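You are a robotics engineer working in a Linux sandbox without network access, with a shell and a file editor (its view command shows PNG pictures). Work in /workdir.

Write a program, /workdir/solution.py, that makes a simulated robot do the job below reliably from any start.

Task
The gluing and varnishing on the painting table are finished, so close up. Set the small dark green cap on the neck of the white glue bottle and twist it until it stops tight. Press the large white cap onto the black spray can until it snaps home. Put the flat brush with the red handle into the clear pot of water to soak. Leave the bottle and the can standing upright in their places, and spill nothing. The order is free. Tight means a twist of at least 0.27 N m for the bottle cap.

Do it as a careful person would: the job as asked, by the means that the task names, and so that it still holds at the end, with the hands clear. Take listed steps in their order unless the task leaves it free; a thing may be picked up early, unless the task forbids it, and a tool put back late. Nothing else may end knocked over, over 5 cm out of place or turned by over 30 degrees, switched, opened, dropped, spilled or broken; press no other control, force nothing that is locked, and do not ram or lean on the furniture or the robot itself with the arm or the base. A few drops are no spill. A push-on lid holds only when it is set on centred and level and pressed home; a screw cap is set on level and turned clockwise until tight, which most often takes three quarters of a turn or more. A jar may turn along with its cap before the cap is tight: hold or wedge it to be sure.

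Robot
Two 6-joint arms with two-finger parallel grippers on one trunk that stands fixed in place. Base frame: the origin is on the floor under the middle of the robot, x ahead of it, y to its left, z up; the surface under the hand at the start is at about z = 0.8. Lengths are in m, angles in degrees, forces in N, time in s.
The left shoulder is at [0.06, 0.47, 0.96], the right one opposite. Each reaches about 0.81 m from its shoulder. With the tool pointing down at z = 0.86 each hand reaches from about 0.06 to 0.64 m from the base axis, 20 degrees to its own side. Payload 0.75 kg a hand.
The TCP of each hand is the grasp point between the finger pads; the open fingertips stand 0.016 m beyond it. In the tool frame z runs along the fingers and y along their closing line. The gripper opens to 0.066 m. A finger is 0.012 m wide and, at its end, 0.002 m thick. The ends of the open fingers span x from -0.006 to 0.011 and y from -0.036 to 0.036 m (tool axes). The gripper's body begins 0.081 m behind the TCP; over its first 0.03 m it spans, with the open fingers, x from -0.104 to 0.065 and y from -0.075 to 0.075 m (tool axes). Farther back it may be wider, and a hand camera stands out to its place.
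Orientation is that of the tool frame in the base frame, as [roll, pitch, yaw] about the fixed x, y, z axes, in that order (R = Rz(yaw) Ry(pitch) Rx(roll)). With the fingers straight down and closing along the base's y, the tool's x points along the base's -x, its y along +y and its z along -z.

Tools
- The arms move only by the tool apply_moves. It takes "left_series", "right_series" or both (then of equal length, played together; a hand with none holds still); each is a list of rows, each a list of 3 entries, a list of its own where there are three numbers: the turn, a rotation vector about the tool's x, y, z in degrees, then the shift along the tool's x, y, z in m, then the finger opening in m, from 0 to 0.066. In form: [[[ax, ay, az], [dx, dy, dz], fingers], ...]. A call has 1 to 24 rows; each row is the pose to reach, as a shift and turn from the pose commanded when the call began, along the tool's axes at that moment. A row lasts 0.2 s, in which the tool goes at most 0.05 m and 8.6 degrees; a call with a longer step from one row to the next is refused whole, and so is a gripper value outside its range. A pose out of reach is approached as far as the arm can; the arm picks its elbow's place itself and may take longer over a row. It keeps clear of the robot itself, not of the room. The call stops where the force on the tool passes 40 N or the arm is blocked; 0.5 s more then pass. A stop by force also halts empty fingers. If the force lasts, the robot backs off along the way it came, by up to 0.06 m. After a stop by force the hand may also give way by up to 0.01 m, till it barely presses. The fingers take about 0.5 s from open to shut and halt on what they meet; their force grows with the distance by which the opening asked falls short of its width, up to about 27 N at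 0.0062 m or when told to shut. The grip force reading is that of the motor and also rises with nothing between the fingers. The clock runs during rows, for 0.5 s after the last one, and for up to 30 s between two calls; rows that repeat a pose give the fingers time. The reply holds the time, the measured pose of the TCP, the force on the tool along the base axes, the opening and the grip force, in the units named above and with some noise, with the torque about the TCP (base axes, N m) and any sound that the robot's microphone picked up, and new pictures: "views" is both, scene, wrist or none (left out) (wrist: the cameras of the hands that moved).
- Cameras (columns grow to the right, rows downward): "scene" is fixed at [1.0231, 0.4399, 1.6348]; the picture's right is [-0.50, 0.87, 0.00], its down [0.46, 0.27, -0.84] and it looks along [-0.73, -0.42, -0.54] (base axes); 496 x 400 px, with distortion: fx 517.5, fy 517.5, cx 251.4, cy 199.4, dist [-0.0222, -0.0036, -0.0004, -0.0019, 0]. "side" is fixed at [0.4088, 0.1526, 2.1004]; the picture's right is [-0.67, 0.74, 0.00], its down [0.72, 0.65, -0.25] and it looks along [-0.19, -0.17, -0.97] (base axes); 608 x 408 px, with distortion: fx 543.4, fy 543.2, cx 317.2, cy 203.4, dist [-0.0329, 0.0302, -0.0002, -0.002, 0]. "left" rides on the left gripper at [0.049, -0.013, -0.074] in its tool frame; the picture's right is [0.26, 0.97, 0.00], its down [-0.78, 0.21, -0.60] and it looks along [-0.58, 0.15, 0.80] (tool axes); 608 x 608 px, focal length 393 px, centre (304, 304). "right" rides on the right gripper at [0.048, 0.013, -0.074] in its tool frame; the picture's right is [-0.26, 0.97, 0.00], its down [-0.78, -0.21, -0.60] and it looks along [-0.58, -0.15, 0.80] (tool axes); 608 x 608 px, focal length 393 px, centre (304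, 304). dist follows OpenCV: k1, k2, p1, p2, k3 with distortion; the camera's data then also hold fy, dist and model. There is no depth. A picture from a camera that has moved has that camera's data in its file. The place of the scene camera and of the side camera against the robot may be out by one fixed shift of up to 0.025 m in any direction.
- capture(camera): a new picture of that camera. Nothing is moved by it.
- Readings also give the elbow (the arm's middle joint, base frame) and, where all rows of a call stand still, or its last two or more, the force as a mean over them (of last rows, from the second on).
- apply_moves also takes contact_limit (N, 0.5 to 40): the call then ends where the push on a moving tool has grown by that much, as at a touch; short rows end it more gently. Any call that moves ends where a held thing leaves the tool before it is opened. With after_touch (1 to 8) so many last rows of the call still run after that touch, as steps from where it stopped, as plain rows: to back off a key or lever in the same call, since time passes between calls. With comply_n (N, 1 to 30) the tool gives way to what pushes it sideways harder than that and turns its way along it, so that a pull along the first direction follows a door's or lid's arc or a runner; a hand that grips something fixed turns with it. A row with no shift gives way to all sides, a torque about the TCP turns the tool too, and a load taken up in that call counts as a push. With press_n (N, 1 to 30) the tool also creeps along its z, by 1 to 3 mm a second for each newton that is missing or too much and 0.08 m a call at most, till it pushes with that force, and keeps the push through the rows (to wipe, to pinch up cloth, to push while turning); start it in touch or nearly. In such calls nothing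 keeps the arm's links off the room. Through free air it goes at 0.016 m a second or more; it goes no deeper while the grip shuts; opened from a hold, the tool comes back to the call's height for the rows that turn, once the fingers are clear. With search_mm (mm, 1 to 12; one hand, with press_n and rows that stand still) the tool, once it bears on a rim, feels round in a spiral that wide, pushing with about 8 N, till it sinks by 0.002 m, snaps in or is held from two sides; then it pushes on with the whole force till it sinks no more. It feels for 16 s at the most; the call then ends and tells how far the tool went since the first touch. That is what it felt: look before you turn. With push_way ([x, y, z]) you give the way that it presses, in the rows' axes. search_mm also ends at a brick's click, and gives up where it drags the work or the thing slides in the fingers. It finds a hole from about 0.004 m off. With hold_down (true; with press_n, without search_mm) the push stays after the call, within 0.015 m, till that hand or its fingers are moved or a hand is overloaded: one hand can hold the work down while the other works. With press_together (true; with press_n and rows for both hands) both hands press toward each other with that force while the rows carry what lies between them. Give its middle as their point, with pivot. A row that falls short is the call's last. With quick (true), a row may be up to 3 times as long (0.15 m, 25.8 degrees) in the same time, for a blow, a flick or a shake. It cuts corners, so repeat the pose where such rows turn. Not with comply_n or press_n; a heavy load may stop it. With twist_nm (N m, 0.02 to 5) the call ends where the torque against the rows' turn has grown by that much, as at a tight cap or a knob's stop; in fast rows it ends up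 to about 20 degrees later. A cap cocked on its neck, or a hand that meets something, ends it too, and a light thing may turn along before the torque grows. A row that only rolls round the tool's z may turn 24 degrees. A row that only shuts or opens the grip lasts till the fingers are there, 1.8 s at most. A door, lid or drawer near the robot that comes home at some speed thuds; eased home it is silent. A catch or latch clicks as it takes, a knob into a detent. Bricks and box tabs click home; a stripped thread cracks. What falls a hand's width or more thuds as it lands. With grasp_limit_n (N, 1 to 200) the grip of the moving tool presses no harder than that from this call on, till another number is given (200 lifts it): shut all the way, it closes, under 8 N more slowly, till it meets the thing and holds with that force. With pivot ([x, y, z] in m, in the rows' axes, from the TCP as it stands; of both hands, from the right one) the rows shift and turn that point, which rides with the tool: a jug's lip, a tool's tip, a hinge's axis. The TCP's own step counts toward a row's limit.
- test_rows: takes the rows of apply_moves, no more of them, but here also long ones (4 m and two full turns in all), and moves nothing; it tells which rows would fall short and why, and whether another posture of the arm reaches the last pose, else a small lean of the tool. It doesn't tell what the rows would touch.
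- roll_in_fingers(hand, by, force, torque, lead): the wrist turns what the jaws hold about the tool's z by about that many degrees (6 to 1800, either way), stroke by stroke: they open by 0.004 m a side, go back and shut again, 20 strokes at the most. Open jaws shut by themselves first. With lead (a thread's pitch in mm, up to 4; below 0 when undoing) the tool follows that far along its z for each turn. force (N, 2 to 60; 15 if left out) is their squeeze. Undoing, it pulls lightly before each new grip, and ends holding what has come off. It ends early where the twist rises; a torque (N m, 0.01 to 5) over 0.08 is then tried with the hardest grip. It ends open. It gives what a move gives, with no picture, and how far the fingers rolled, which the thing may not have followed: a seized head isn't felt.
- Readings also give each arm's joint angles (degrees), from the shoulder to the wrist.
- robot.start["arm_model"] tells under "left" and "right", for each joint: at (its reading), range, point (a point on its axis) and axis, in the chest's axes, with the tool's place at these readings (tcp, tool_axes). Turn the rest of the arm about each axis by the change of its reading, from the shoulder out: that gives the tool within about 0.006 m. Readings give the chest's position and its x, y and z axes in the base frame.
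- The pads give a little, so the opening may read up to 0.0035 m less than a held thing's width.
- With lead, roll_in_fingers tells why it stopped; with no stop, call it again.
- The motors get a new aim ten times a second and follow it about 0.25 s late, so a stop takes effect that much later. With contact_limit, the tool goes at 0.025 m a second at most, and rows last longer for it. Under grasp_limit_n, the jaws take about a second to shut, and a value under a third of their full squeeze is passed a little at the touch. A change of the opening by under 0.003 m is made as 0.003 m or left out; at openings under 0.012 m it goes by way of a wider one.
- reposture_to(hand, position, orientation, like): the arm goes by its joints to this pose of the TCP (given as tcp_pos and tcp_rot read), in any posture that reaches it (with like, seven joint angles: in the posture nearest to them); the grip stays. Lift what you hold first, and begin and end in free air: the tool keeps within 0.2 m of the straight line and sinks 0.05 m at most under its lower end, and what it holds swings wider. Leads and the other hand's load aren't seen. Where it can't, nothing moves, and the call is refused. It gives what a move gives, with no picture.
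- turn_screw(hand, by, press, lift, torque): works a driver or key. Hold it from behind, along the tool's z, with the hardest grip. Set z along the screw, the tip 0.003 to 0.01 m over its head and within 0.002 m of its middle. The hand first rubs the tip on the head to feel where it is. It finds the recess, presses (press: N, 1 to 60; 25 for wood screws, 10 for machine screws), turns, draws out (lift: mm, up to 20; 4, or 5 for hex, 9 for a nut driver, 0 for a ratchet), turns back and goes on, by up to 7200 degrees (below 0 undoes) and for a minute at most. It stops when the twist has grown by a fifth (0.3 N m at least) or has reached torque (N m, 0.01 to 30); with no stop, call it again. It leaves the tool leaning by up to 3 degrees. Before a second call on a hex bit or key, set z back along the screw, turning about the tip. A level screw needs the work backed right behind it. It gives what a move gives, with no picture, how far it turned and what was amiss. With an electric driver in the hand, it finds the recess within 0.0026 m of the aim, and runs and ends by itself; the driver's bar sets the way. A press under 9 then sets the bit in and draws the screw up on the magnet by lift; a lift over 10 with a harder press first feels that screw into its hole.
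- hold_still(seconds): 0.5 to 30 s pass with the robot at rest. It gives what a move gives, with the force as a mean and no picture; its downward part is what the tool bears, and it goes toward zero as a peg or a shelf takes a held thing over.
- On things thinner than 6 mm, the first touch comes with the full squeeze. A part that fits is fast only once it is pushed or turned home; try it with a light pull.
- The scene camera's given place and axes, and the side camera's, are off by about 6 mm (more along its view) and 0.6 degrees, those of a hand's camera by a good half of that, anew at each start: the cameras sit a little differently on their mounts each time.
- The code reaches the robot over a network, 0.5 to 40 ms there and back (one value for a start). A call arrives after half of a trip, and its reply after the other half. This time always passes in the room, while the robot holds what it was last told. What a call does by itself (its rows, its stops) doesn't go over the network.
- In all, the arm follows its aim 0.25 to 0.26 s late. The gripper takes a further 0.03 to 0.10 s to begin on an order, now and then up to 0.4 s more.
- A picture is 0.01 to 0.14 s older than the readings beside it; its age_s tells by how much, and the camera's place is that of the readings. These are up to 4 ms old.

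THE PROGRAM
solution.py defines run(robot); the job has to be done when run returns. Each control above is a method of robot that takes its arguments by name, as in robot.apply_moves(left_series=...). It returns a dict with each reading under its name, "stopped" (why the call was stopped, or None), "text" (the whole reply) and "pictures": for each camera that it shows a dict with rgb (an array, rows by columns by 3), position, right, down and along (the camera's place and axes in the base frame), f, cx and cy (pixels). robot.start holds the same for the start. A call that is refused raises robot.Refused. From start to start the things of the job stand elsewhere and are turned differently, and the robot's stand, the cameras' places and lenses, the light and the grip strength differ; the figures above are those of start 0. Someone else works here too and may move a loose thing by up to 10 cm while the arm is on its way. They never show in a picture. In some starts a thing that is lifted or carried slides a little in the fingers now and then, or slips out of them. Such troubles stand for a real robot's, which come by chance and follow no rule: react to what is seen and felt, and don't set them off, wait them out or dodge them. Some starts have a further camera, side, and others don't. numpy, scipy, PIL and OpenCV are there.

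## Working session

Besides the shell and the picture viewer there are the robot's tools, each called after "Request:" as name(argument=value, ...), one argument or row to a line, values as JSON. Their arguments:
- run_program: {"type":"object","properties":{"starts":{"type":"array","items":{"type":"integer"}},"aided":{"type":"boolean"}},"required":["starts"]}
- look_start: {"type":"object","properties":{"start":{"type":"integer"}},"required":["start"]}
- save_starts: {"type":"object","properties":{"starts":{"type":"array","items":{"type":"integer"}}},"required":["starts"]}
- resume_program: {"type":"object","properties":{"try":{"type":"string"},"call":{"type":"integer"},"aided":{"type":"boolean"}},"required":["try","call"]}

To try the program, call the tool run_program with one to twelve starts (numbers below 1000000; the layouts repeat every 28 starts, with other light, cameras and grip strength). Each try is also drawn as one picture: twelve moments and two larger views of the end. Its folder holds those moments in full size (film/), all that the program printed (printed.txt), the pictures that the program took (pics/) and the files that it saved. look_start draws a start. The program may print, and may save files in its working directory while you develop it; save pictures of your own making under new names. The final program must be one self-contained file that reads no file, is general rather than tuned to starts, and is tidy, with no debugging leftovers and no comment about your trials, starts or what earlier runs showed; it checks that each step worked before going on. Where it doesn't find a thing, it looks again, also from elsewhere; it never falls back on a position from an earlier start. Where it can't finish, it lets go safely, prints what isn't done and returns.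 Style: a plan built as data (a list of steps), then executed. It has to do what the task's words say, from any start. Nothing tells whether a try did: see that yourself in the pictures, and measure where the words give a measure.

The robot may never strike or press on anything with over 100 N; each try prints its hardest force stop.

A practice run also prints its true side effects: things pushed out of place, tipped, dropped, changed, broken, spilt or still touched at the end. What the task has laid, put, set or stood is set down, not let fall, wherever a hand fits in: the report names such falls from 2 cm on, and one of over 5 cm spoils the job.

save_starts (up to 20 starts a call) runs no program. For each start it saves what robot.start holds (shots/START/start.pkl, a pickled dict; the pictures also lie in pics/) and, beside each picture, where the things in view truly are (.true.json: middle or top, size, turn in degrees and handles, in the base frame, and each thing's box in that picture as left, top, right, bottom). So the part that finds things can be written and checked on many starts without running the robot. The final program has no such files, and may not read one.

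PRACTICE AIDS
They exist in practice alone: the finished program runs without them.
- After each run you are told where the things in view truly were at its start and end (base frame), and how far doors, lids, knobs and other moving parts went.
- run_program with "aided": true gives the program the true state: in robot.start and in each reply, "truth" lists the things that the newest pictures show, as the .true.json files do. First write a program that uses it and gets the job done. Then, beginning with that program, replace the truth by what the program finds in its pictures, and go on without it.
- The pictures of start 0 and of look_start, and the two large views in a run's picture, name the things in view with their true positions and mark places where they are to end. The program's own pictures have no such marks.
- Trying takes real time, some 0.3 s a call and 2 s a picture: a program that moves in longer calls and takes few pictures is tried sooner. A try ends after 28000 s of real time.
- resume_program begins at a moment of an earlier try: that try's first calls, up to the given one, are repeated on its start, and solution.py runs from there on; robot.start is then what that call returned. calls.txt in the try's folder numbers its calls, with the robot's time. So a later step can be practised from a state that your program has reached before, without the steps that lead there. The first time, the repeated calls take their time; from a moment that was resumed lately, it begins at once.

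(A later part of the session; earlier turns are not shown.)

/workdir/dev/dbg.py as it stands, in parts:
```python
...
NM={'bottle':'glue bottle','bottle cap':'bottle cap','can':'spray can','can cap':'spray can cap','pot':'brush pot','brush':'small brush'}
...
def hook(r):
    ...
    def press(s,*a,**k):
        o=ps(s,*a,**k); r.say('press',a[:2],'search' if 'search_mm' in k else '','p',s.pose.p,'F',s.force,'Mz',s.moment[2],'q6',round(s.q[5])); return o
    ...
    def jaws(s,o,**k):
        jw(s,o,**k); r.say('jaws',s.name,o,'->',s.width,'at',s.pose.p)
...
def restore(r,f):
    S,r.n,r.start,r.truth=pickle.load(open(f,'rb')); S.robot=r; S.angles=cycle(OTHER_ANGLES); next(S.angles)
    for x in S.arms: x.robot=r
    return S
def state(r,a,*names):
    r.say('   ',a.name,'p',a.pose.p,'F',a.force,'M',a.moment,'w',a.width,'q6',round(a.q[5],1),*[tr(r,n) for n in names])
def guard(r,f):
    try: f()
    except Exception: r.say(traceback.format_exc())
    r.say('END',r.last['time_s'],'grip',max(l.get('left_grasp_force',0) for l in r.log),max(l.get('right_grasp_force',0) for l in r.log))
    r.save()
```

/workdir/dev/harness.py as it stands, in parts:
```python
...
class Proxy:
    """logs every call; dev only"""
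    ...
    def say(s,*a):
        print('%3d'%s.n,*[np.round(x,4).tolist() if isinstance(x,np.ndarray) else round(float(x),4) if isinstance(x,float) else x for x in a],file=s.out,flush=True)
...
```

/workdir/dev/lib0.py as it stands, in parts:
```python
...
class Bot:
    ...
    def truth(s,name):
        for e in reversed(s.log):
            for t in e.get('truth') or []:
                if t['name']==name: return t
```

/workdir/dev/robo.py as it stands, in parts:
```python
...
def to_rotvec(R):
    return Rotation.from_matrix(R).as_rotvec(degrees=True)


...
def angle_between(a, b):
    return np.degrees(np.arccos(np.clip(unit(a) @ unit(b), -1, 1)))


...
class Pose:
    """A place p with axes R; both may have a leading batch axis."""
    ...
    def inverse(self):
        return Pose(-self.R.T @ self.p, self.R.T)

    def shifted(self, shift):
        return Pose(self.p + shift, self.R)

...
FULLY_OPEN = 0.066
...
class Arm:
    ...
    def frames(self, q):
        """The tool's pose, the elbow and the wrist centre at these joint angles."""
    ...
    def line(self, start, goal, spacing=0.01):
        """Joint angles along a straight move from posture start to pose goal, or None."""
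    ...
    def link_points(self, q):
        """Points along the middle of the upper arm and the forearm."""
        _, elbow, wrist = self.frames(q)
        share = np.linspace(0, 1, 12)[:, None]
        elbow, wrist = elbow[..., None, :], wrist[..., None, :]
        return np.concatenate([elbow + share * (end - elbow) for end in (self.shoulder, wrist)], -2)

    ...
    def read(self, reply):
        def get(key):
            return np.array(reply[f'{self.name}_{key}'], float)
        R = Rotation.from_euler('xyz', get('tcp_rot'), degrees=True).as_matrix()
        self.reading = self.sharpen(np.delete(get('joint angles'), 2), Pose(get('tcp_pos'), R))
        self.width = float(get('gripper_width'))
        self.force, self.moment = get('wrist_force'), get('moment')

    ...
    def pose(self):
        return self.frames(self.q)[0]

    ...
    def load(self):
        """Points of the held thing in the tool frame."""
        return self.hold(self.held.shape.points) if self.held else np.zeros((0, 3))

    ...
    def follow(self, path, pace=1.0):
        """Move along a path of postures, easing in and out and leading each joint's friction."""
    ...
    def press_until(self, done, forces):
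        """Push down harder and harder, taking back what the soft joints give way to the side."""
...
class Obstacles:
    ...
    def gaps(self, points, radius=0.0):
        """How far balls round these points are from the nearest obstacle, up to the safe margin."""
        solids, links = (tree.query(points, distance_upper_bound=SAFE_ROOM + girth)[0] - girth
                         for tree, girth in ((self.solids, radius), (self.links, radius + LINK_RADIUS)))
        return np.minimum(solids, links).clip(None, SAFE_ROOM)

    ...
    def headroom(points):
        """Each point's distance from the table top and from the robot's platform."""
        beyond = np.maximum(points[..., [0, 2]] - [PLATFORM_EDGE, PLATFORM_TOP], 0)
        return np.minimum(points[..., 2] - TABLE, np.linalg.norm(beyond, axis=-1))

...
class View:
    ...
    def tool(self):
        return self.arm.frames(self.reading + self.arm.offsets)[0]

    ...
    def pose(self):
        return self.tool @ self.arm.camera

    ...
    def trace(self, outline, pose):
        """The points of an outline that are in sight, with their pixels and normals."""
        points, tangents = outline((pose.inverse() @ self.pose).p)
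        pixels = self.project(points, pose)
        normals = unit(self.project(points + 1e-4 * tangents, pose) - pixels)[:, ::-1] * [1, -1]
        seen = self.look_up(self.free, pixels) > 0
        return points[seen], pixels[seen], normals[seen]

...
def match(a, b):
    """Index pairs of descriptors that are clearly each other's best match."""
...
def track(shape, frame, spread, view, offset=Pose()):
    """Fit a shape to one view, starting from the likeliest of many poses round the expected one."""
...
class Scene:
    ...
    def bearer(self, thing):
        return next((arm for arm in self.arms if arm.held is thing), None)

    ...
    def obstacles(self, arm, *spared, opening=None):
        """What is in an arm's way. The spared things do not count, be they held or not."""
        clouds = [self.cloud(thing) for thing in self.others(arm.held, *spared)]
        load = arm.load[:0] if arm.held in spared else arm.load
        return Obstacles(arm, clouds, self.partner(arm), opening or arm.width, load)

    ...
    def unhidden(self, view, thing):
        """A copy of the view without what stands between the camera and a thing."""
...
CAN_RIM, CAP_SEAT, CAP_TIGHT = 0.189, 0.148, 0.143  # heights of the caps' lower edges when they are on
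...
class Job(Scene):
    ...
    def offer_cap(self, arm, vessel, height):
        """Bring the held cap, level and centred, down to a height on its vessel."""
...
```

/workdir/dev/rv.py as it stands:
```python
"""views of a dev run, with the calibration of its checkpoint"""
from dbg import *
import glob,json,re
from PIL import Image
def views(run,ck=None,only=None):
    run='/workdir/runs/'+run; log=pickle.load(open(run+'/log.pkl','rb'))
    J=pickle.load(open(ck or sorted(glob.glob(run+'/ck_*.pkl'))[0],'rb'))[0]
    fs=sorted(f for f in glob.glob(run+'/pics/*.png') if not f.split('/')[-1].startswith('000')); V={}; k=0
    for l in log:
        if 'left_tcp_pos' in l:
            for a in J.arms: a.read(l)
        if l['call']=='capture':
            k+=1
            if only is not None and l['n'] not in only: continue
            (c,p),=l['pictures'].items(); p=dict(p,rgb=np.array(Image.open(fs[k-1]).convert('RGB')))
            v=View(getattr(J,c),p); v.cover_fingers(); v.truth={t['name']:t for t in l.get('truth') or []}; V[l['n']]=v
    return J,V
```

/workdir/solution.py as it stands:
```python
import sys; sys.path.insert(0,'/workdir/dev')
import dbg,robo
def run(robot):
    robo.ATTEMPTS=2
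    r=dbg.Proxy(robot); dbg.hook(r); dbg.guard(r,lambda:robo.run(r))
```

View /workdir/view/a.png

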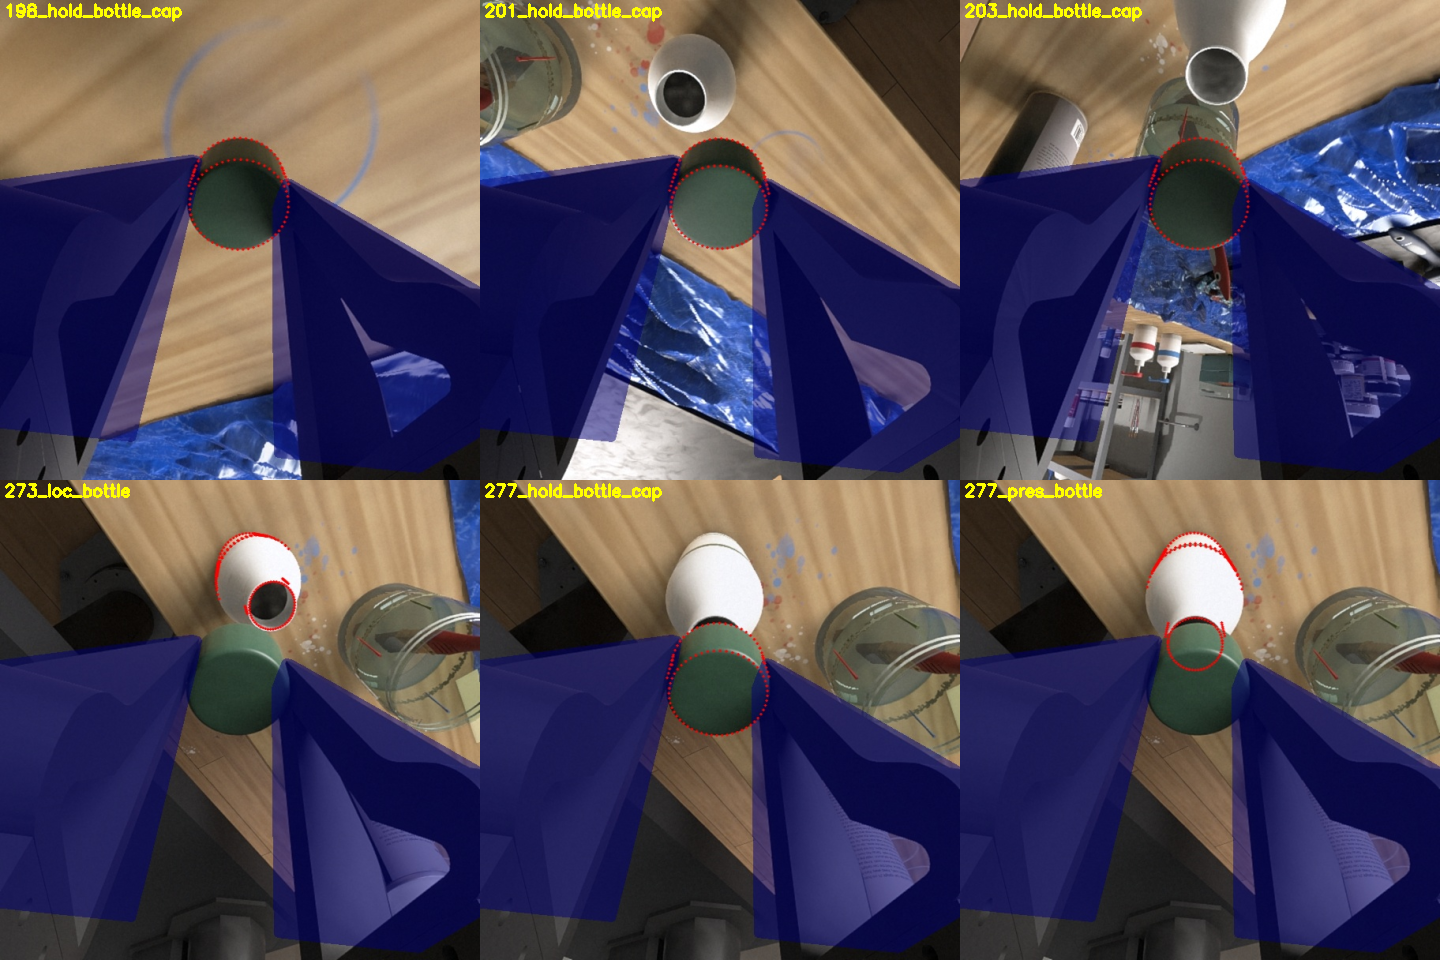

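```bash
cd /workdir/runs; grep -h " hold " 029_*/dev.txt 028_*/dev.txt 027_*/dev.txt 2>/dev/null | awk '{print}' | cut -c1-170 | grep -v "hold brush" | awk '{printf "%s\n",$0}' | sed 's/truth//; s/change//' | head -100
```

```text
 48 hold can cap sup 0.92 p [24.2, 0.2, 37.3]  [0.1, 0.5, 1.0] [-0.2, 1.2, 0.1] w 0.0643  ([0.421, -0.301, 0.852], -87.0, 0)
 50 hold can cap sup 0.86 p [24.3, 0.2, 36.5]  [0.1, -0.0, -0.8] [-0.2, 1.4, 0.1] w 0.0643  ([0.387, -0.378, 1.099], -97.0, 1)
 52 hold can cap sup 0.86 p [24.3, 0.3, 36.3]  [-0.1, 0.1, -0.2] [-0.1, -0.2, 0.0] w 0.0643  ([0.387, -0.221, 1.071], -96.0, 3)
168 hold bottle sup 0.71 p [60.5, -0.5, 146.9]  [-1.4, 1.4, 0.3] [-0.5, -1.4, 0.2] w 0.0235  ([0.483, 0.024, 0.889], -132.0, 0)
177 hold bottle sup 0.74 p [60.4, -0.6, 147.0]  [-0.1, -0.1, 0.1] [0.0, -0.1, -0.0] w 0.0235  ([0.384, 0.025, 0.894], -132.0, 1)
198 hold bottle cap sup 0.95 p [0.9, 0.1, 18.9]  [-0.5, 1.1, -1.4] [-0.8, -5.2, -0.0] w 0.0282  ([0.392, 0.13, 0.835], -91.0, 1)
201 hold bottle cap sup 0.98 p [0.6, 0.5, 20.8]  [-0.3, 0.4, 1.9] [0.1, 5.2, 0.0] w 0.0282  ([0.386, 0.049, 1.02], -18.0, 5)
203 hold bottle cap sup 0.85 p [0.6, 0.2, 19.7]  [0.0, -0.2, -1.2] [-0.2, -5.1, -0.0] w 0.0282  ([0.384, 0.021, 1.011], -101.0, 25)
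205 hold bottle cap sup 0.98 p [0.4, 0.5, 21.0]  [-0.2, 0.3, 1.3] [0.1, 5.0, 0.0] w 0.0282  ([0.38, 0.046, 1.018], -20.0, 5)
207 hold bottle cap sup 0.89 p [0.4, 0.3, 19.9]  [-0.0, -0.2, -1.1] [-0.1, -5.0, -0.0] w 0.0282  ([0.386, 0.023, 1.014], -100.0, 25)
209 hold bottle cap sup 0.93 p [0.7, 0.2, 18.9]  [0.2, -0.1, -1.0] [-0.3, -0.4, -0.0] w 0.0282  ([0.388, 0.128, 0.85], -92.0, 5)
270 hold bottle cap sup 0.88 p [-0.2, 0.2, 17.5]  [0.1, -1.2, -1.1] [0.0, -5.1, 0.0] w 0.0282  ([0.391, 0.127, 0.834], -91.0, 0)
273 hold bottle cap sup 0.86 p [-0.2, 0.1, 17.9]  [0.0, -0.1, 0.4] [0.3, 3.4, 0.0] w 0.0281  ([0.362, 0.026, 1.024], 177.0, 5)
277 hold bottle cap sup 0.88 p [0.0, 0.1, 17.8]  [0.2, -0.0, -0.1] [0.2, 0.8, 0.0] w 0.0281  ([0.384, 0.025, 0.991], 177.0, 2)
347 hold bottle sup 0.74 p [58.6, 0.8, 147.0]  [-3.2, 2.0, 2.1] [-0.8, -1.3, 0.3] w 0.023  ([0.383, 0.022, 0.889], -132.0, 0)
354 hold bottle sup 0.77 p [58.9, 0.9, 147.1]  [0.2, 0.1, 0.1] [-0.1, 0.1, 0.0] w 0.023  ([0.483, 0.021, 0.891], -132.0, 2)
 55 hold can cap sup 0.9 p [9.6, 0.2, 42.0]  [-0.3, -0.2, 0.2] [-0.3, 1.0, 0.1] w 0.0647  ([0.371, -0.229, 0.854], -85.0, 0)
 57 hold can cap sup 0.91 p [9.6, 0.3, 41.9]  [-0.0, 0.1, -0.1] [-0.4, 0.1, 0.1] w 0.0647  ([0.349, -0.273, 1.099], -108.0, 0)
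 59 hold can cap sup 0.93 p [9.6, 0.3, 41.9]  [0.0, 0.0, -0.0] [-0.0, -0.0, 0.0] w 0.0647  ([0.301, -0.168, 1.07], -109.0, 2)
164 hold bottle sup 0.83 p [2.7, 0.5, 157.4]  [-0.1, 0.1, -0.4] [-0.2, -0.3, -0.0] w 0.0237  ([0.426, 0.246, 0.892], -2.0, 1)
171 hold bottle sup 0.81 p [2.8, 0.5, 157.4]  [0.1, -0.0, -0.0] [-0.0, 0.0, -0.0] w 0.0237  ([0.404, 0.106, 0.889], -2.0, 0)
193 hold bottle cap sup 1.0 p [0.4, 0.4, 19.6]  [-0.9, -0.4, 0.6] [-0.1, 0.2, -0.0] w 0.0283  ([0.341, 0.18, 0.834], -90.0, 0)
195 hold bottle cap sup 0.88 p [1.0, 0.1, 16.5]  [0.6, -0.3, -3.1] [-0.4, -5.5, -0.0] w 0.0283  ([0.427, 0.108, 1.017], -130.0, 0)
197 hold bottle cap sup 0.91 p [1.0, -0.0, 16.3]  [0.0, -0.1, -0.2] [-0.3, -0.2, -0.0] w 0.0283  ([0.429, 0.132, 1.014], -130.0, 5)
201 hold bottle cap sup 0.91 p [1.1, -0.0, 16.3]  [0.1, 0.0, -0.1] [-0.3, -0.1, -0.0] w 0.0283  ([0.403, 0.108, 0.983], -130.0, 6)
322 hold bottle sup 0.86 p [5.4, 0.7, 164.1]  [1.2, -0.6, 0.8] [-0.1, 0.3, -0.0] w 0.0283  ([0.402, 0.11, 0.889], -2.0, 1)
330 hold bottle sup 0.84 p [5.7, 0.5, 164.1]  [0.3, -0.1, -0.1] [0.0, 0.1, -0.0] w 0.0283  ([0.425, 0.247, 0.891], -2.0, 1)
 61 hold can cap sup 0.89 p [34.2, 0.2, 34.7]  [3.1, 0.4, 1.2] [0.0, 0.3, -0.0] w 0.064  ([0.403, -0.19, 0.852], -112.0, 0)
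 64 hold can cap sup 0.72 p [34.2, -0.9, 36.7]  [-0.0, -1.0, 2.0] [-0.4, 4.0, 0.2] w 0.064  ([0.321, -0.143, 1.101], -97.0, 1)
 66 hold can cap sup 0.7 p [34.6, -1.1, 37.4]  [0.4, -0.2, 0.7] [-0.2, 1.1, 0.2] w 0.064  ([0.315, -0.132, 1.106], -97.0, 5)
 70 hold can cap sup 0.8 p [34.7, -0.4, 35.9]  [0.1, 0.7, -1.5] [-0.2, -1.1, 0.2] w 0.064  ([0.466, -0.184, 1.075], -97.0, 6)
131 hold bottle sup 0.91 p [-0.2, 0.4, 158.3]  [-2.5, 0.6, 1.6] [-0.3, -0.2, -0.0] w 0.0232  ([0.46, 0.2, 0.889], 27.0, 0)
141 hold bottle sup 0.83 p [-0.1, 0.3, 158.6]  [0.1, -0.1, 0.3] [0.0, 0.1, -0.0] w 0.0232  ([0.299, 0.001, 0.895], 27.0, 1)
158 hold bottle cap sup 0.96 p [-0.1, 0.2, 17.5]  [-0.6, 1.3, -1.0] [0.1, 0.1, 0.0] w 0.0281  ([0.34, 0.231, 0.835], -89.0, 1)
161 hold bottle cap sup 0.87 p [0.3, 0.1, 15.9]  [0.4, -0.1, -1.6] [0.4, -0.6, -0.0] w 0.0281  ([0.327, 0.008, 1.019], -140.0, 1)
164 hold bottle cap sup 0.84 p [0.3, 0.0, 15.9]  [0.0, -0.1, -0.0] [0.2, -0.1, 0.0] w 0.0281  ([0.299, 0.004, 0.984], -141.0, 1)
262 hold bottle sup 0.89 p [2.4, 0.6, 166.0]  [-0.9, 1.1, 1.7] [-0.4, 0.6, -0.0] w 0.0287  ([0.301, -0.001, 0.891], 20.0, 0)
270 hold bottle sup 0.91 p [2.7, 0.7, 166.1]  [0.3, 0.1, 0.2] [-0.0, 0.1, 0.0] w 0.0287  ([0.459, 0.202, 0.888], 21.0, 0)
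 49 hold can cap sup 0.93 p [14.9, -0.1, 40.3]  [0.5, 0.7, -1.0] [-0.4, 1.0, 0.1] w 0.0644  ([0.311, -0.309, 0.853], -91.0, 0)
 51 hold can cap sup 0.93 p [14.9, 0.0, 40.1]  [0.0, 0.1, -0.2] [-0.3, 0.2, 0.1] w 0.0644  ([0.339, -0.304, 1.098], -79.0, 1)
 53 hold can cap sup 0.93 p [14.9, 0.0, 40.0]  [-0.0, 0.0, -0.1] [-0.1, -0.1, 0.0] w 0.0644  ([0.317, -0.201, 1.072], -78.0, 2)
176 hold bottle sup 0.84 p [1.8, 0.9, 161.2]  [-1.2, 0.0, 2.1] [-0.4, 0.1, -0.1] w 0.0238  ([0.412, 0.071, 0.893], 43.0, 0)
185 hold bottle sup 0.84 p [1.8, 0.8, 161.0]  [0.0, -0.0, -0.2] [-0.0, 0.0, -0.0] w 0.0238  ([0.39, 0.133, 0.891], 42.0, 0)
204 hold bottle cap sup 0.88 p [0.3, 0.1, 18.9]  [-0.6, -0.2, -0.6] [0.3, -0.3, -0.0] w 0.0284  ([0.289, 0.131, 0.834], -90.0, 0)
206 hold bottle cap sup 0.86 p [0.5, 0.1, 18.6]  [0.2, 0.0, -0.3] [-0.2, 0.3, -0.0] w 0.0283  ([0.416, 0.135, 1.019], -103.0, 0)
209 hold bottle cap sup 0.84 p [0.7, 0.2, 18.4]  [0.2, 0.1, -0.2] [-0.2, 0.0, 0.0] w 0.0283  ([0.393, 0.132, 0.985], -103.0, 0)
333 hold bottle sup 0.85 p [0.8, -0.4, 161.0]  [-0.9, -0.4, 1.6] [0.0, 0.3, -0.0] w 0.0283  ([0.392, 0.134, 0.89], 39.0, 0)
339 hold bottle sup 0.9 p [0.9, -0.3, 161.1]  [0.1, 0.1, 0.1] [-0.0, 0.1, -0.0] w 0.0283  ([0.411, 0.073, 0.892], 39.0, 0)
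 46 hold can cap sup 0.9 p [12.3, -0.0, 41.4]  [-0.2, -0.6, 0.3] [-0.2, 0.5, 0.0] w 0.0648  ([0.311, -0.261, 0.851], -90.0, 0)
 48 hold can cap sup 0.91 p [13.3, 0.0, 43.6]  [0.9, 0.1, 2.2] [-0.4, -1.9, 0.1] w 0.0639  ([0.328, -0.274, 1.096], -102.0, 3)
 53 hold can cap sup 0.85 p [13.3, 0.1, 43.7]  [-0.0, 0.0, 0.1] [0.0, -0.1, -0.0] w 0.0639  ([0.279, -0.169, 1.071], -101.0, 1)
226 hold bottle sup 0.77 p [0.3, 0.1, 157.6]  [-0.6, -0.3, 0.9] [-0.1, -0.5, -0.0] w 0.0231  ([0.395, 0.197, 0.892], -148.0, 1)
234 hold bottle sup 0.79 p [0.7, 0.5, 157.7]  [0.4, 0.3, 0.1] [-0.1, 0.2, 0.0] w 0.0231  ([0.313, 0.099, 0.89], -148.0, 1)
252 hold bottle cap sup 0.84 p [1.7, 0.1, 17.6]  [0.5, 0.8, -1.0] [-0.0, 0.1, 0.0] w 0.0282  ([0.289, 0.18, 0.833], -90.0, 0)
254 hold bottle cap sup 0.95 p [1.7, -0.1, 16.3]  [0.0, -0.2, -1.3] [-0.6, -5.6, -0.0] w 0.0282  ([0.335, 0.103, 1.015], -114.0, 0)
256 hold bottle cap sup 0.91 p [1.8, -0.1, 16.0]  [0.0, 0.0, -0.3] [-0.4, -0.3, -0.0] w 0.0282  ([0.335, 0.1, 1.012], -114.0, 6)
259 hold bottle cap sup 0.86 p [1.9, -0.2, 16.0]  [0.1, -0.1, 0.0] [-0.2, 0.5, -0.0] w 0.0282  ([0.311, 0.1, 0.981], -114.0, 6)
345 hold bottle sup 0.84 p [-0.1, 0.1, 160.7]  [-0.1, 0.5, -0.3] [0.1, -0.1, 0.0] w 0.0284  ([0.31, 0.104, 0.89], -149.0, 0)
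352 hold bottle sup 0.86 p [-0.2, 0.0, 160.5]  [-0.2, -0.1, -0.2] [0.1, -0.1, 0.0] w 0.0284  ([0.395, 0.198, 0.892], -149.0, 0)
107 hold can cap sup 0.8 p [35.1, -0.4, 26.1]  [1.4, -1.1, -0.9] [0.1, 2.0, -0.1] w 0.0638  ([0.369, -0.146, 0.85], -91.0, 1)
111 hold can cap sup 0.79 p [35.2, -0.0, 25.8]  [0.1, 0.4, -0.3] [-0.4, 0.0, 0.5] w 0.0638  ([0.44, -0.288, 1.103], -85.0, 23)
114 hold can cap sup 0.74 p [36.0, -0.0, 26.1]  [0.8, -0.0, 0.3] [-0.3, -0.2, 0.3] w 0.0638  ([0.448, -0.132, 1.068], -87.0, 2)
268 hold bottle sup 0.75 p [3.9, 0.5, 162.8]  [-0.9, 0.1, 3.7] [-0.1, -0.5, -0.0] w 0.0229  ([0.468, 0.273, 0.885], -100.0, 0)
275 hold bottle sup 0.76 p [2.7, -0.4, 163.1]  [-1.1, -0.8, 0.2] [0.3, -0.7, 0.0] w 0.0229  ([0.35, 0.176, 0.891], -100.0, 1)
294 hold bottle cap sup 0.88 p [-1.0, 0.1, 18.2]  [-0.8, -0.3, -1.2] [-0.4, -5.2, -0.0] w 0.0282  ([0.34, 0.279, 0.834], -90.0, 0)
297 hold bottle cap sup 0.87 p [-0.7, 0.1, 18.1]  [0.3, -0.0, -0.1] [-0.5, -0.4, -0.1] w 0.0281  ([0.346, 0.156, 1.018], -94.0, 5)
300 hold bottle cap sup 0.89 p [-0.7, 0.0, 18.1]  [0.0, -0.0, -0.0] [-0.4, 0.1, -0.0] w 0.0281  ([0.348, 0.179, 0.982], -94.0, 6)
375 hold bottle sup 0.82 p [3.6, 0.8, 164.2]  [-0.9, 0.0, 1.0] [-0.1, 0.3, -0.0] w 0.0281  ([0.345, 0.177, 0.89], -99.0, 0)
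380 hold bottle sup 0.83 p [3.3, 0.8, 163.6]  [-0.3, 0.0, -0.6] [-0.0, -0.2, -0.0] w 0.0281  ([0.471, 0.273, 0.891], -100.0, 0)
113 hold can cap sup 0.61 p [32.7, 0.3, 31.1]  [-0.0, 0.1, -0.2] [-0.1, -0.3, 0.2] w 0.0642  ([0.298, -0.108, 1.098], -90.0, 2)
116 hold can cap sup 0.64 p [33.1, 0.4, 30.9]  [0.4, 0.1, -0.1] [-0.0, 0.3, -0.0] w 0.0642  ([0.448, -0.132, 1.07], -90.0, 2)
113 hold can cap sup 0.61 p [32.7, 0.3, 30.9]  [-0.1, 0.1, -0.3] [-0.1, -0.6, 0.1] w 0.0642  ([0.298, -0.107, 1.099], -90.0, 2)
116 hold can cap sup 0.59 p [33.1, 0.3, 31.0]  [0.4, 0.0, 0.2] [-0.0, 0.7, 0.0] w 0.0642  ([0.45, -0.132, 1.072], -91.0, 2)
```

```bash
cd /workdir/dev; cat > t5.py <<'E'
from rv import *
import sys
for run in sorted(glob.glob('/workdir/runs/029*')):
    L=open(run+'/dev.txt').read().split('\n'); name=run.split('/')[-1]
    for i,l in enumerate(L):
        m=re.match(r'\s*(\d+) ===== (set_bottle_cap|press_can_cap)',l)
        if not m: continue
        n0=int(m[1]); ves='bottle' if 'bottle' in m[2] else 'can'; ns=[]; last=None
        for k in L[i+1:]:
            if '=====' in k or ' press ' in k: break
            q=re.match(r'\s*(\d+) hold',k)
            if q: ns.append(int(q[1]))
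            q=re.match(r'\s*(\d+) locate \w+ 1 True sup \S+ p (\[.*?\])',k)
            if q: last=np.array(eval(q[2]))
        nj=[int(k.split()[0]) for k in L[:i] if ' jaws ' in k and ' 0.0 ->' in k][-1]
        J,V=views(name,run+'/ck_%03d.pkl'%n0,ns)
        arm=J.bearer(J.things[ves+' cap']); th=J.things[ves]; cap=arm.held
        log=pickle.load(open(run+'/log.pkl','rb')); arm.read([e for e in log if e['n']==nj][0])
        arm.hold=arm.pose.inverse()@cap.pose
        v=V[ns[-1]]; arm.reading=v.reading; th.pose=Pose(last)
        out=[]
        for n in ns:
            p,s=track(cap.shape,V[n].tool,SLIP*[1,1,1,.3,.1,1],V[n],arm.hold); p2,s2=track(cap.shape,V[n].tool,SLIP,V[n],arm.hold)
            out.append('%.2f/%.2f(%.0f)'%(s,s2,to_rotvec((V[n].tool.inverse()@p2).R@arm.hold.R.T)[1]))
        arm.hold=v.tool.inverse()@p
        ec=(p([[0,0,cap.shape.height/2]])[0]-v.truth[NM[cap.name]]['centre'])*1e3
        tv=np.array(v.truth[NM[ves]]['centre'])[:2] if NM[ves] in v.truth else None
        print(name,ves,*out,'ec',ec.round(1),'tilt',round(angle_between(p.axis,UP),1),v.truth[NM[cap.name]].get('tilt'))
        if tv is None: continue
        u=J.unhidden(v,th); s='    vantage %s n %d'%(((last[:2]-tv)*1e3-ec[:2]).round(1),len(u.trace(th.shape.outline,th.pose)[0]))
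        for sp in ([.002,.002,.0005,0,0,0],[.002,.002,.0015,0,0,0],[.002,.002,.0015,.4,.4,0]):
            pv,sv=track(th.shape,th.pose,np.array(sp),u); top=pv([[0,0,th.shape.height-.02*(ves=='can')]])[0]
            s+=' | %s dz %.1f s %.2f'%(((top[:2]-tv)*1e3-ec[:2]).round(1),(pv.p[2]-.8)*1e3,sv)
        print(s)
E
export OMP_NUM_THREADS=1; timeout 500 python t5.py
```

```text
029_start19 can 0.79/0.84(3) 0.81/0.86(2) ec [1.1 7.4 0.8] tilt 1.8 3
    vantage [-0.6 -1.2] n 4 | [-0.6 -1.2] dz -0.5 s 0.00 | [-0.6 -1.2] dz -0.5 s 0.00 | [-0.6 -1.2] dz -0.5 s 0.00
029_start19 bottle 0.97/0.98(0) 0.83/0.87(-5) 0.95/0.98(0) 0.88/0.87(-5) ec [-0.8  0.5 -2.4] tilt 24.9 25
    vantage [-1.9  3.1] n 94 | [-1.9  3. ] dz 2.1 s 0.49 | [-2.4  3.5] dz 3.5 s 0.60 | [-2.5  3.8] dz 3.8 s 0.64
029_start19 bottle 0.79/0.86(-1) 0.89/0.86(-1) ec [-2.5  1.  -2.1] tilt 1.6 2
    vantage [1.2 1.6] n 152 | [0.8 1.4] dz -0.2 s 0.90 | [0.8 1.4] dz -1.5 s 0.93 | [0.9 1.5] dz -1.4 s 0.92
029_start33 can 0.94/0.93(1) 0.88/0.93(1) ec [ 6.2 -1.5  1.6] tilt 0.8 2
    vantage [-0.1  1.1] n 34 | [3.2 0.9] dz 0.4 s 0.48 | [3.2 0.8] dz 0.2 s 0.48 | [3.3 0.8] dz 0.2 s 0.48
029_start33 bottle 0.88/0.87(-5) 0.95/0.82(-5) 0.91/0.91(-1) ec [ 5.9 -0.8  0.8] tilt 5.6 6
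    vantage [-0.9  1.7] n 128 | [-1.3  1.4] dz 3.3 s 0.83 | [-1.3  1.3] dz 3.3 s 0.83 | [-1.2  1.2] dz 3.3 s 0.84
029_start38 can 0.71/0.72(4) 0.66/0.69(5) 0.63/0.73(3) ec [2.3 1.3 1.3] tilt 5.5 6
    vantage [-1.5  1.2] n 6 | [-1.5  1.2] dz 0.7 s 0.00 | [-1.5  1.2] dz 0.7 s 0.00 | [ 1.3 -1. ] dz 1.5 s 0.02
029_start38 bottle 0.91/0.89(-0) 0.87/0.81(-1) ec [-3.4 -2.7 -2.9] tilt 0.7 1
    vantage [-0.2  1.9] n 136 | [-0.7  1.7] dz 0.4 s 0.75 | [-0.7  1.7] dz 0.5 s 0.79 | [-0.8  1. ] dz 0.5 s 0.97
029_start42 can 0.91/0.93(1) 0.89/0.92(1) ec [-3.8 -0.9 -0.6] tilt 0.8 2
    vantage [-0.   0.8] n 29 | [-1.1  0.1] dz -0.7 s 0.48 | [-1.1  0.1] dz -0.8 s 0.48 | [-1.1  0.1] dz -0.8 s 0.48
029_start42 bottle 0.86/0.86(0) 0.84/0.88(-0) ec [-4.8 -1.6 -1.3] tilt 0.3 0
    vantage [-1.   0.1] n 167 | [-1.2  0. ] dz 2.7 s 0.72 | [-1.1  0. ] dz 0.8 s 0.85 | [-1.   0.1] dz 0.5 s 0.85
029_start50 can 0.90/0.89(-1) 0.84/0.85(-1) ec [3.4 0.9 3.1] tilt 0.9 1
    vantage [-0.9  0.6] n 20 | [-0.8  0.3] dz 2.1 s 0.40 | [-0.8  0.3] dz 2.1 s 0.40 | [-0.8  0.3] dz 2.1 s 0.40
029_start50 bottle 0.88/0.95(-6) 0.86/0.95(-6) 0.88/0.81(-1) ec [-1.2  5.6  3.3] tilt 5.8 6
    vantage [-0.3  0.5] n 129 | [-0.8  0.4] dz 5.1 s 0.89 | [-0.8  0.4] dz 5.2 s 0.89 | [-0.5  0.5] dz 5.2 s 0.88
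029_start52 can 0.75/0.81(2) 0.72/0.72(2) ec [4.2 1.9 3.7] tilt 1.8 2
    vantage [-0.4  0.3] n 0 | [-0.4  0.3] dz 1.1 s 0.00 | [-0.4  0.3] dz 1.1 s 0.00 | [-0.4  0.3] dz 1.1 s 0.00
029_start52 bottle 0.95/0.95(-0) 0.93/0.93(-0) ec [ 0.7  1.7 -0.3] tilt 5.5 6
    vantage [-1.   0.2] n 123 | [-1.1  0.6] dz 2.5 s 0.89 | [-1.1  0.6] dz 2.4 s 0.89 | [-0.7  0.1] dz 2.6 s 0.92
```

```bash
cd /workdir/runs; echo 42; sed -n '/^ 53 hold/,/^ 67 !!/p' 029_start42/dev.txt | cut -c1-150; grep -E "^(10[0-9]|11[0-9]|12[0-6]) " 029_start42/dev.txt | cut -c1-170;  grep -E "^(27[0-9]) " 029_start42/dev.txt | cut -c1-150; echo 50; grep -E "^(11[0-9]) " 029_start50/dev.txt | cut -c1-150
```

```text
42
 53 hold can cap sup 0.93 p [14.9, 0.0, 40.0] change [-0.0, 0.0, -0.1] [-0.1, -0.1, 0.0] w 0.0644 truth ([0.317, -0.201, 1.072], -78.0, 2)
 59 reach right [0.3129, -0.1994, 1.0388] calls 6 err [0.6, -0.2, -0.6] [-0.3, -0.1, 0.5] q [47.0, -8.0, 105.0, -1.0, 67.0, 1.0]
 60 press (2,)  p [0.3134, -0.1995, 1.0346] F [9.2, 8.5, 8.9] Mz 0.0 q6 1
 61 press (4,)  p [0.3122, -0.2004, 1.0342] F [0.5, 0.3, 3.2] Mz -0.01 q6 0
 62    >> apply_moves ['heard: snap']
 62 press (6,)  p [0.3124, -0.2001, 1.0321] F [0.3, 0.7, 13.3] Mz 0.09 q6 1
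 63 press (1, 5)  p [0.3125, -0.2003, 1.032] F [2.1, 2.1, 14.9] Mz 0.09 q6 1
 64 jaws right 0.066 -> 0.0661 at [0.3119, -0.2009, 1.0263]
 66 presence can capped 0.43 ([0.315, -0.205, 0.906], -5.0, 1)
 66 presence can  0.32 ([0.315, -0.205, 0.906], -5.0, 1)
 66 ===== park 122.9
 67 ===== take_brush 127.0
 67 !!!!! Trouble('there is no spot with room to work on the brush')
101 LOCATE bottle 14 True sup 0.71 p [0.4073, 0.0683, 0.7992] moved [-0.2, 0.3, 0.6] err [-5.7, -0.7]
101 LOCATE bottle cap 14 True sup 0.74 p [0.2837, 0.1293, 0.8006] moved [-0.1, 0.4, 0.7] err [-6.3, -0.7]
101 LOCATE can 14 True sup 0.6 p [0.3142, -0.2107, 0.8009] moved [3.0, -8.6, 1.7] err [-5.8, -0.7]
101 LOCATE pot 14 True sup 0.58 p [0.3819, -0.0401, 0.7997] moved [-0.3, 0.2, -0.5] err [-6.1, -1.1]
101 LOCATE brush 14 True sup 0.71 p [0.2728, -0.057, 0.8009] moved [-0.1, 0.5, -0.0] err [-6.2, -2.0]
101 ===== take_brush 217.9
102 jaws right 0.048 -> 0.0481 at [0.2711, -0.3475, 1.1552]
102 !!!!! Trouble('the right arm has no clear way')
102 ===== make_safe 229.5
102 ===== park 229.5
102 ===== bring_bottle 229.5
103 jaws left 0.048 -> 0.0481 at [0.2736, 0.3476, 1.1525]
105 locate bottle 1 True sup 0.8 p [0.4068, 0.0676, 0.8007] moved [-0.5, -0.7, 1.5] err [-6.2, -1.4]
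108 reach left [0.4084, 0.0657, 0.9847] calls 3 err [1.3, 0.3, 0.9] [-0.0, 0.2, -0.1] q [49.0, 39.0, 46.0, -0.0, 95.0, 0.0]
109 locate bottle 1 True sup 0.76 p [0.4068, 0.0674, 0.8022] moved [-0.0, -0.2, 1.5] err [-6.2, -1.6]
115 reach left [0.4084, 0.0655, 0.9862] calls 6 err [0.5, 0.1, -0.2] [0.1, 0.1, 0.0] q [49.0, 39.0, 45.0, 0.0, 96.0, 0.0]
119 reach left [0.4084, 0.0655, 0.9612] calls 4 err [-0.4, -0.1, -0.9] [-0.1, -0.5, -0.1] q [49.0, 38.0, 51.0, -0.0, 90.0, 0.0]
120 jaws left 0.0 -> 0.0238 at [0.4088, 0.0657, 0.9624]
122    >> apply_moves ['stopped in row 1 (left hand): the held thing left the tool; the commanded pose is now the measured one']
122 !!!!! Trouble('stopped in row 1 (left hand): the held thing left the tool; the commanded pose is now the measured one')
122 ===== make_safe 252.9
123 jaws left 0.048 -> 0.0475 at [0.409, 0.0651, 0.9777]
270 press (5, 4)  p [0.3886, 0.1338, 0.9593] F [9.8, -12.1, 16.3] Mz 0.53 q6 -100
271 press (5, 3)  p [0.3877, 0.1333, 0.9591] F [6.3, -7.5, 10.7] Mz 0.59 q6 -112
271 ===== release_bottle 476.9
272 jaws left 0.048 -> 0.0482 at [0.3875, 0.135, 0.9579]
274 jaws right 0.066 -> 0.0661 at [0.394, 0.1336, 0.8758]
276 locate bottle 1 True sup 0.84 p [0.3867, 0.1332, 0.7977] moved [-2.3, -1.0, -1.7] err [-6.3, -0.8]
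276 ===== return_bottle 483.9
276 !!!!! Trouble('the right arm has no clear way')
276 ===== make_safe 483.9
277 jaws left 0.066 -> 0.0661 at [0.3863, 0.1374, 0.9841]
50
112 reach right [0.2569, 0.0914, 0.8437] calls 4 err [-0.1, -0.2, -0.4] [-0.0, 0.5, 0.3] q [69.0, 51.0, 51.0, 6.0, 69.0, 145.0]
114 reach right [0.2569, 0.0914, 0.8187] calls 2 err [-0.9, -0.1, 0.0] [-0.2, 0.3, -0.3] q [69.0, 53.0, 53.0, 6.0, 66.0, 144.0]
115 jaws right 0.0 -> 0.0156 at [0.2566, 0.0905, 0.8185]
117 reach right [0.2566, 0.0905, 0.8585] calls 2 err [-0.4, 0.5, -0.2] [-0.0, -0.4, 0.2] q [69.0, 50.0, 49.0, 6.0, 72.0, 145.0]
118 hold brush sup 0.76 p [54.5, 1.3, 22.2] change [2.9, 0.4, -3.1] [0.0, 0.3, 0.6] w 0.0156 truth ([0.247, 0.147, 0.845], 100.0, 0)
118 ===== dip_brush 200.1
118 !!!!! Trouble('the right arm has no clear way')
118 brush fit 0.7568 [0.2458, 0.1461, 0.8463] ([0.247, 0.147, 0.845], 100.0, 0)
118 ===== make_safe 200.1
119 jaws left 0.066 -> 0.0658 at [0.229, 0.2227, 0.8626]
```

```bash
cd /workdir/dev; cat > t6.py <<'E'
from rv import *
import sys
def diag(ob,q):
    a=ob.arm; tool,links=a.frames([q])[0],a.link_points([q]); body,ends=tool(HAND_BODY),tool(ob.ends)
    return np.round([1e3*r.min() for r in (ob.gaps(body),ob.gaps(ends),ob.gaps(links,LINK_RADIUS),ob.headroom(body),ob.headroom(ends),ob.headroom(links)-LINK_RADIUS)])
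for run,n in (('33',265),('42',276),('42',102),('50',118)):
    J=pickle.load(open(f'/workdir/runs/029_start{run}/ck_{n:03d}.pkl','rb'))[0]; a=J.right
    print(run,n,a.q.round(),'w',a.width,'left',J.left.q.round(),{k:t.pose.p[:2].round(3).tolist() for k,t in J.things.items()})
    ob=J.obstacles(a); print(diag(ob,a.q))
    for s in np.linspace(0,1,11): print('   ',diag(ob,a.q+(PARKED-a.q)*s))
E
timeout 500 python t6.py
```

```text
33 265 [ 78.  51.  77.  77. -61. -50.] w 0.066 left [  46.   28.   63.   -1.   88. -114.] {'bottle': [0.408, 0.108], 'can': [0.305, -0.17], 'pot': [0.419, -0.036], 'brush': [0.434, -0.053]}
[50. 28. 50. 34. 72. 55.]
    [50. 28. 50. 34. 72. 55.]
    [ 13.   1.  50.  82. 111. 100.]
    [  4.   1.  50. 133. 153. 100.]
    [  3.   1.  50. 181. 194. 100.]
    [  2.   1.  50. 224. 229. 100.]
    [ 38.   1.  50. 262. 255. 100.]
    [ 50.  46.  50. 292. 269. 100.]
    [ 50.  50.  50. 320. 281. 100.]
    [ 50.  50.  50. 344. 294. 100.]
    [ 50.  50.  50. 370. 310. 100.]
    [ 50.  50.  50. 398. 320. 100.]
42 276 [ 78.  48.  84.  66. -55. -43.] w 0.0661 left [  46.   22.   75.   -0.   83. -115.] {'bottle': [0.387, 0.133], 'can': [0.314, -0.212], 'pot': [0.382, -0.04], 'brush': [0.273, -0.057]}
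[21. 27. 50. 29. 63. 51.]
    [21. 27. 50. 29. 63. 51.]
    [ 18.   9.  50.  73. 102. 100.]
    [ 24.   7.  50. 119. 139. 100.]
    [  3.   3.  50. 164. 176. 100.]
    [ 18.   5.  50. 207. 207. 100.]
    [ 50.  34.  50. 246. 230. 100.]
    [ 50.  50.  50. 280. 249. 100.]
    [ 50.  50.  50. 311. 267. 100.]
    [ 50.  42.  50. 339. 286. 100.]
    [ 50.  50.  50. 368. 307. 100.]
    [ 50.  50.  50. 398. 320. 100.]
42 102 [ 31. -20.  92.  -1. 106.  45.] w 0.0481 left [ 30. -20.  92.  -0. 106.  45.] {'bottle': [0.407, 0.068], 'bottle cap': [0.284, 0.129], 'can': [0.314, -0.211], 'pot': [0.382, -0.04], 'brush': [0.273, -0.057]}
[ 50.  50.  50. 398. 320. 100.]
    [ 50.  50.  50. 398. 320. 100.]
    [ 50.  50.  50. 398. 320. 100.]
    [ 50.  50.  50. 398. 320. 100.]
    [ 50.  50.  50. 398. 320. 100.]
    [ 50.  50.  50. 398. 320. 100.]
    [ 50.  50.  50. 398. 320. 100.]
    [ 50.  50.  50. 398. 320. 100.]
    [ 50.  50.  50. 398. 320. 100.]
    [ 50.  50.  50. 398. 320. 100.]
    [ 50.  50.  50. 398. 320. 100.]
    [ 50.  50.  50. 398. 320. 100.]
50 118 [ 69.  50.  49.   6.  72. 145.] w 0.0156 left [ 49.  -7. 144.  25.  23. 129.] {'bottle': [0.393, 0.206], 'bottle cap': [0.287, 0.186], 'can': [0.284, -0.168], 'pot': [0.365, 0.019], 'brush': [0.245, 0.145]}
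[ 24.  10.  48. 102.  30. 100.]
    [ 24.  10.  48. 102.  30. 100.]
    [ 50.  15.  50. 149.  74. 100.]
    [ 49.  12.  50. 197. 114. 100.]
    [ 50.  50.  50. 239. 150. 100.]
    [ 44.  41.  50. 277. 181. 100.]
    [ 50.  33.  50. 310. 207. 100.]
    [ 50.  20.  50. 339. 230. 100.]
    [ 50.  37.  50. 361. 249. 100.]
    [ 50.  50.  50. 377. 266. 100.]
    [ 50.  50.  50. 389. 280. 100.]
    [ 50.  50.  50. 398. 290. 100.]
```

```bash
cd /workdir/dev; cat > e1.py <<'E'
import sys; sys.path.insert(0,'/workdir/dev')
import dbg,robo
from dbg import *
def run(robot):
    r=dbg.Proxy(robot); dbg.hook(r)
    def go():
        J=restore(r,'/workdir/runs/029_start42/ck_049.pkl'); a=J.right
        def look(t):
            r.capture(camera='scene'); r.say(t); state(r,a,'can','can cap')
        J.offer_cap(a,J.can,CAN_RIM+.008); look('offered')
        a.press_until(lambda:'snap' in a.report,range(2,25,2)); look('pressed')
        a.press(1,5); look('eased')
        a.jaws(FULLY_OPEN); look('open')
        for k in range(8):
            a.follow(a.line(a.q,a.pose.shifted(-.005*a.pose.axis)),.4); look('back')
    dbg.guard(r,go)
E
cp e1.py ../solution.py; sed -n 60,70p /workdir/runs/029_start42/calls.txt | cut -c1-150; python - <<'E'
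import pickle
for s in (42,38,19):
  print(s)
  for l in pickle.load(open(f'/workdir/runs/029_start{s}/log.pkl','rb'))[30:125]:
    for t in l.get('truth') or []:
        if t['name']=='spray can' and l['call']=='capture': print(' ',l['n'],t['centre'],t['yaw'],t['tilt'],end=';')
  print()
E
```

```text
60 114.3 s apply_moves
61 116.4 s apply_moves
62 118.5 s apply_moves
63 120.1 s apply_moves
64 121.2 s apply_moves
65 122.9 s apply_moves
66 122.9 s capture
67 127.0 s apply_moves
68 156.8 s apply_moves
69 156.9 s capture
70 159.8 s apply_moves
42
  31 [0.315, -0.202, 0.905] -3.0 0;  33 [0.315, -0.202, 0.905] -3.0 0;  35 [0.315, -0.202, 0.905] -3.0 0;  38 [0.315, -0.202, 0.905] -3.0 0;  46 [0.315, -0.202, 0.905] -3.0 0;  49 [0.315, -0.202, 0.905] -3.0 0;  51 [0.315, -0.202, 0.905] -3.0 0;  53 [0.315, -0.202, 0.905] -3.0 0;  66 [0.315, -0.205, 0.906] -5.0 1;  69 [0.32, -0.21, 0.905] -6.0 0;  71 [0.32, -0.21, 0.905] -6.0 0;  73 [0.32, -0.21, 0.905] -6.0 0;  75 [0.32, -0.21, 0.905] -6.0 0;  77 [0.32, -0.21, 0.905] -6.0 0;  81 [0.32, -0.21, 0.905] -6.0 0;  83 [0.32, -0.21, 0.905] -6.0 0;  86 [0.32, -0.21, 0.905] -6.0 0;  88 [0.32, -0.21, 0.905] -6.0 0;  90 [0.32, -0.21, 0.905] -6.0 0;  92 [0.32, -0.21, 0.905] -6.0 0;  94 [0.32, -0.21, 0.905] -6.0 0;  98 [0.32, -0.21, 0.905] -6.0 0;  100 [0.32, -0.21, 0.905] -6.0 0;  105 [0.32, -0.21, 0.905] -6.0 0;  109 [0.32, -0.21, 0.905] -6.0 0;
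38
  31 [0.451, -0.19, 0.905] 46.0 0;  33 [0.451, -0.19, 0.905] 46.0 0;  35 [0.451, -0.19, 0.905] 46.0 0;  41 [0.451, -0.19, 0.905] 46.0 0;  49 [0.451, -0.19, 0.905] 46.0 0;  51 [0.454, -0.19, 0.905] 46.0 0;  53 [0.468, -0.186, 0.905] 39.0 0;  57 [0.468, -0.185, 0.905] 36.0 0;  61 [0.468, -0.185, 0.905] 36.0 0;  64 [0.468, -0.185, 0.905] 36.0 0;  66 [0.468, -0.185, 0.905] 36.0 0;  70 [0.468, -0.185, 0.905] 36.0 0;  82 [0.468, -0.185, 0.905] 36.0 0;  86 [0.468, -0.185, 0.905] 36.0 0;  89 [0.468, -0.185, 0.905] 36.0 0;  99 [0.468, -0.185, 0.905] 36.0 0;  102 [0.468, -0.185, 0.905] 36.0 0;  107 [0.468, -0.185, 0.905] 36.0 0;  114 [0.468, -0.185, 0.905] 36.0 0;  119 [0.468, -0.185, 0.905] 36.0 0;  123 [0.468, -0.185, 0.905] 36.0 0;
19
  31 [0.387, -0.221, 0.905] 23.0 0;  33 [0.387, -0.221, 0.905] 23.0 0;  36 [0.387, -0.221, 0.905] 23.0 0;  39 [0.387, -0.221, 0.905] 23.0 0;  43 [0.387, -0.221, 0.905] 23.0 0;  45 [0.387, -0.221, 0.905] 23.0 0;  48 [0.387, -0.221, 0.905] 23.0 0;  50 [0.387, -0.221, 0.905] 23.0 0;  52 [0.387, -0.221, 0.905] 23.0 0;  69 [0.384, -0.224, 0.905] 30.0 1;  74 [0.383, -0.223, 0.905] 31.0 0;  78 [0.383, -0.223, 0.905] 31.0 0;  82 [0.383, -0.223, 0.905] 31.0 0;  84 [0.383, -0.223, 0.905] 31.0 0;  86 [0.383, -0.223, 0.905] 31.0 0;  88 [0.383, -0.223, 0.905] 31.0 0;  90 [0.383, -0.223, 0.905] 31.0 0;  94 [0.383, -0.223, 0.905] 31.0 0;  96 [0.383, -0.223, 0.905] 31.0 0;  99 [0.383, -0.223, 0.905] 31.0 0;  101 [0.383, -0.223, 0.905] 31.0 0;  103 [0.383, -0.223, 0.905] 31.0 0;  105 [0.383, -0.223, 0.905] 31.0 0;  107 [0.383, -0.223, 0.905] 31.0 0;  111 [0.383, -0.223, 0.905] 31.0 0;  113 [0.383, -0.223, 0.905] 31.0 0;  117 [0.383, -0.223, 0.905] 31.0 0;  121 [0.383, -0.223, 0.905] 31.0 0;
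```

Request:
resume_program(
  try="029_start42",
  call=49,
  aided=true,
)

```text
start 42: the program ran to its end; ended at 128 s after 35 calls; force stops 0; side effects: spray matt/cap is still touched; picture: runs/030_start42/film.png
truly, at the start (base frame, m): glue bottle middle [0.413, 0.069, 0.878], turned 42.0 degrees; spray can middle [0.315, -0.202, 0.905], turned -3.0 degrees; small brush middle [0.279, -0.055, 0.805], turned 84.0 degrees; brush pot middle [0.388, -0.039, 0.86], turned 105.0 degrees; spray nozzle middle [0.315, -0.202, 1.022], slid to -0.0 (shut 0.0, open 0.003); bottle cap middle [0.29, 0.13, 0.809], turned -90.0 degrees; spray can cap middle [0.31, -0.31, 0.827], turned -90.0 degrees
truly, at the end (base frame, m): glue bottle middle [0.413, 0.069, 0.878], turned 42.0 degrees; spray can middle [0.315, -0.202, 0.905], turned -3.0 degrees; small brush middle [0.279, -0.055, 0.805], turned 84.0 degrees; brush pot middle [0.388, -0.039, 0.86], turned 105.0 degrees; spray can cap middle [0.314, -0.202, 1.016], turned -81.0 degrees; spray nozzle middle [0.314, -0.202, 1.022], slid to -0.0 (shut 0.0, open 0.003); bottle cap middle [0.29, 0.13, 0.809], turned -90.0 degrees
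truly, parts that move: spray nozzle slides from 0 (shut) to 3 (open) mm: -0 at the start, -0 to -0 on the way, -0 at the end
```

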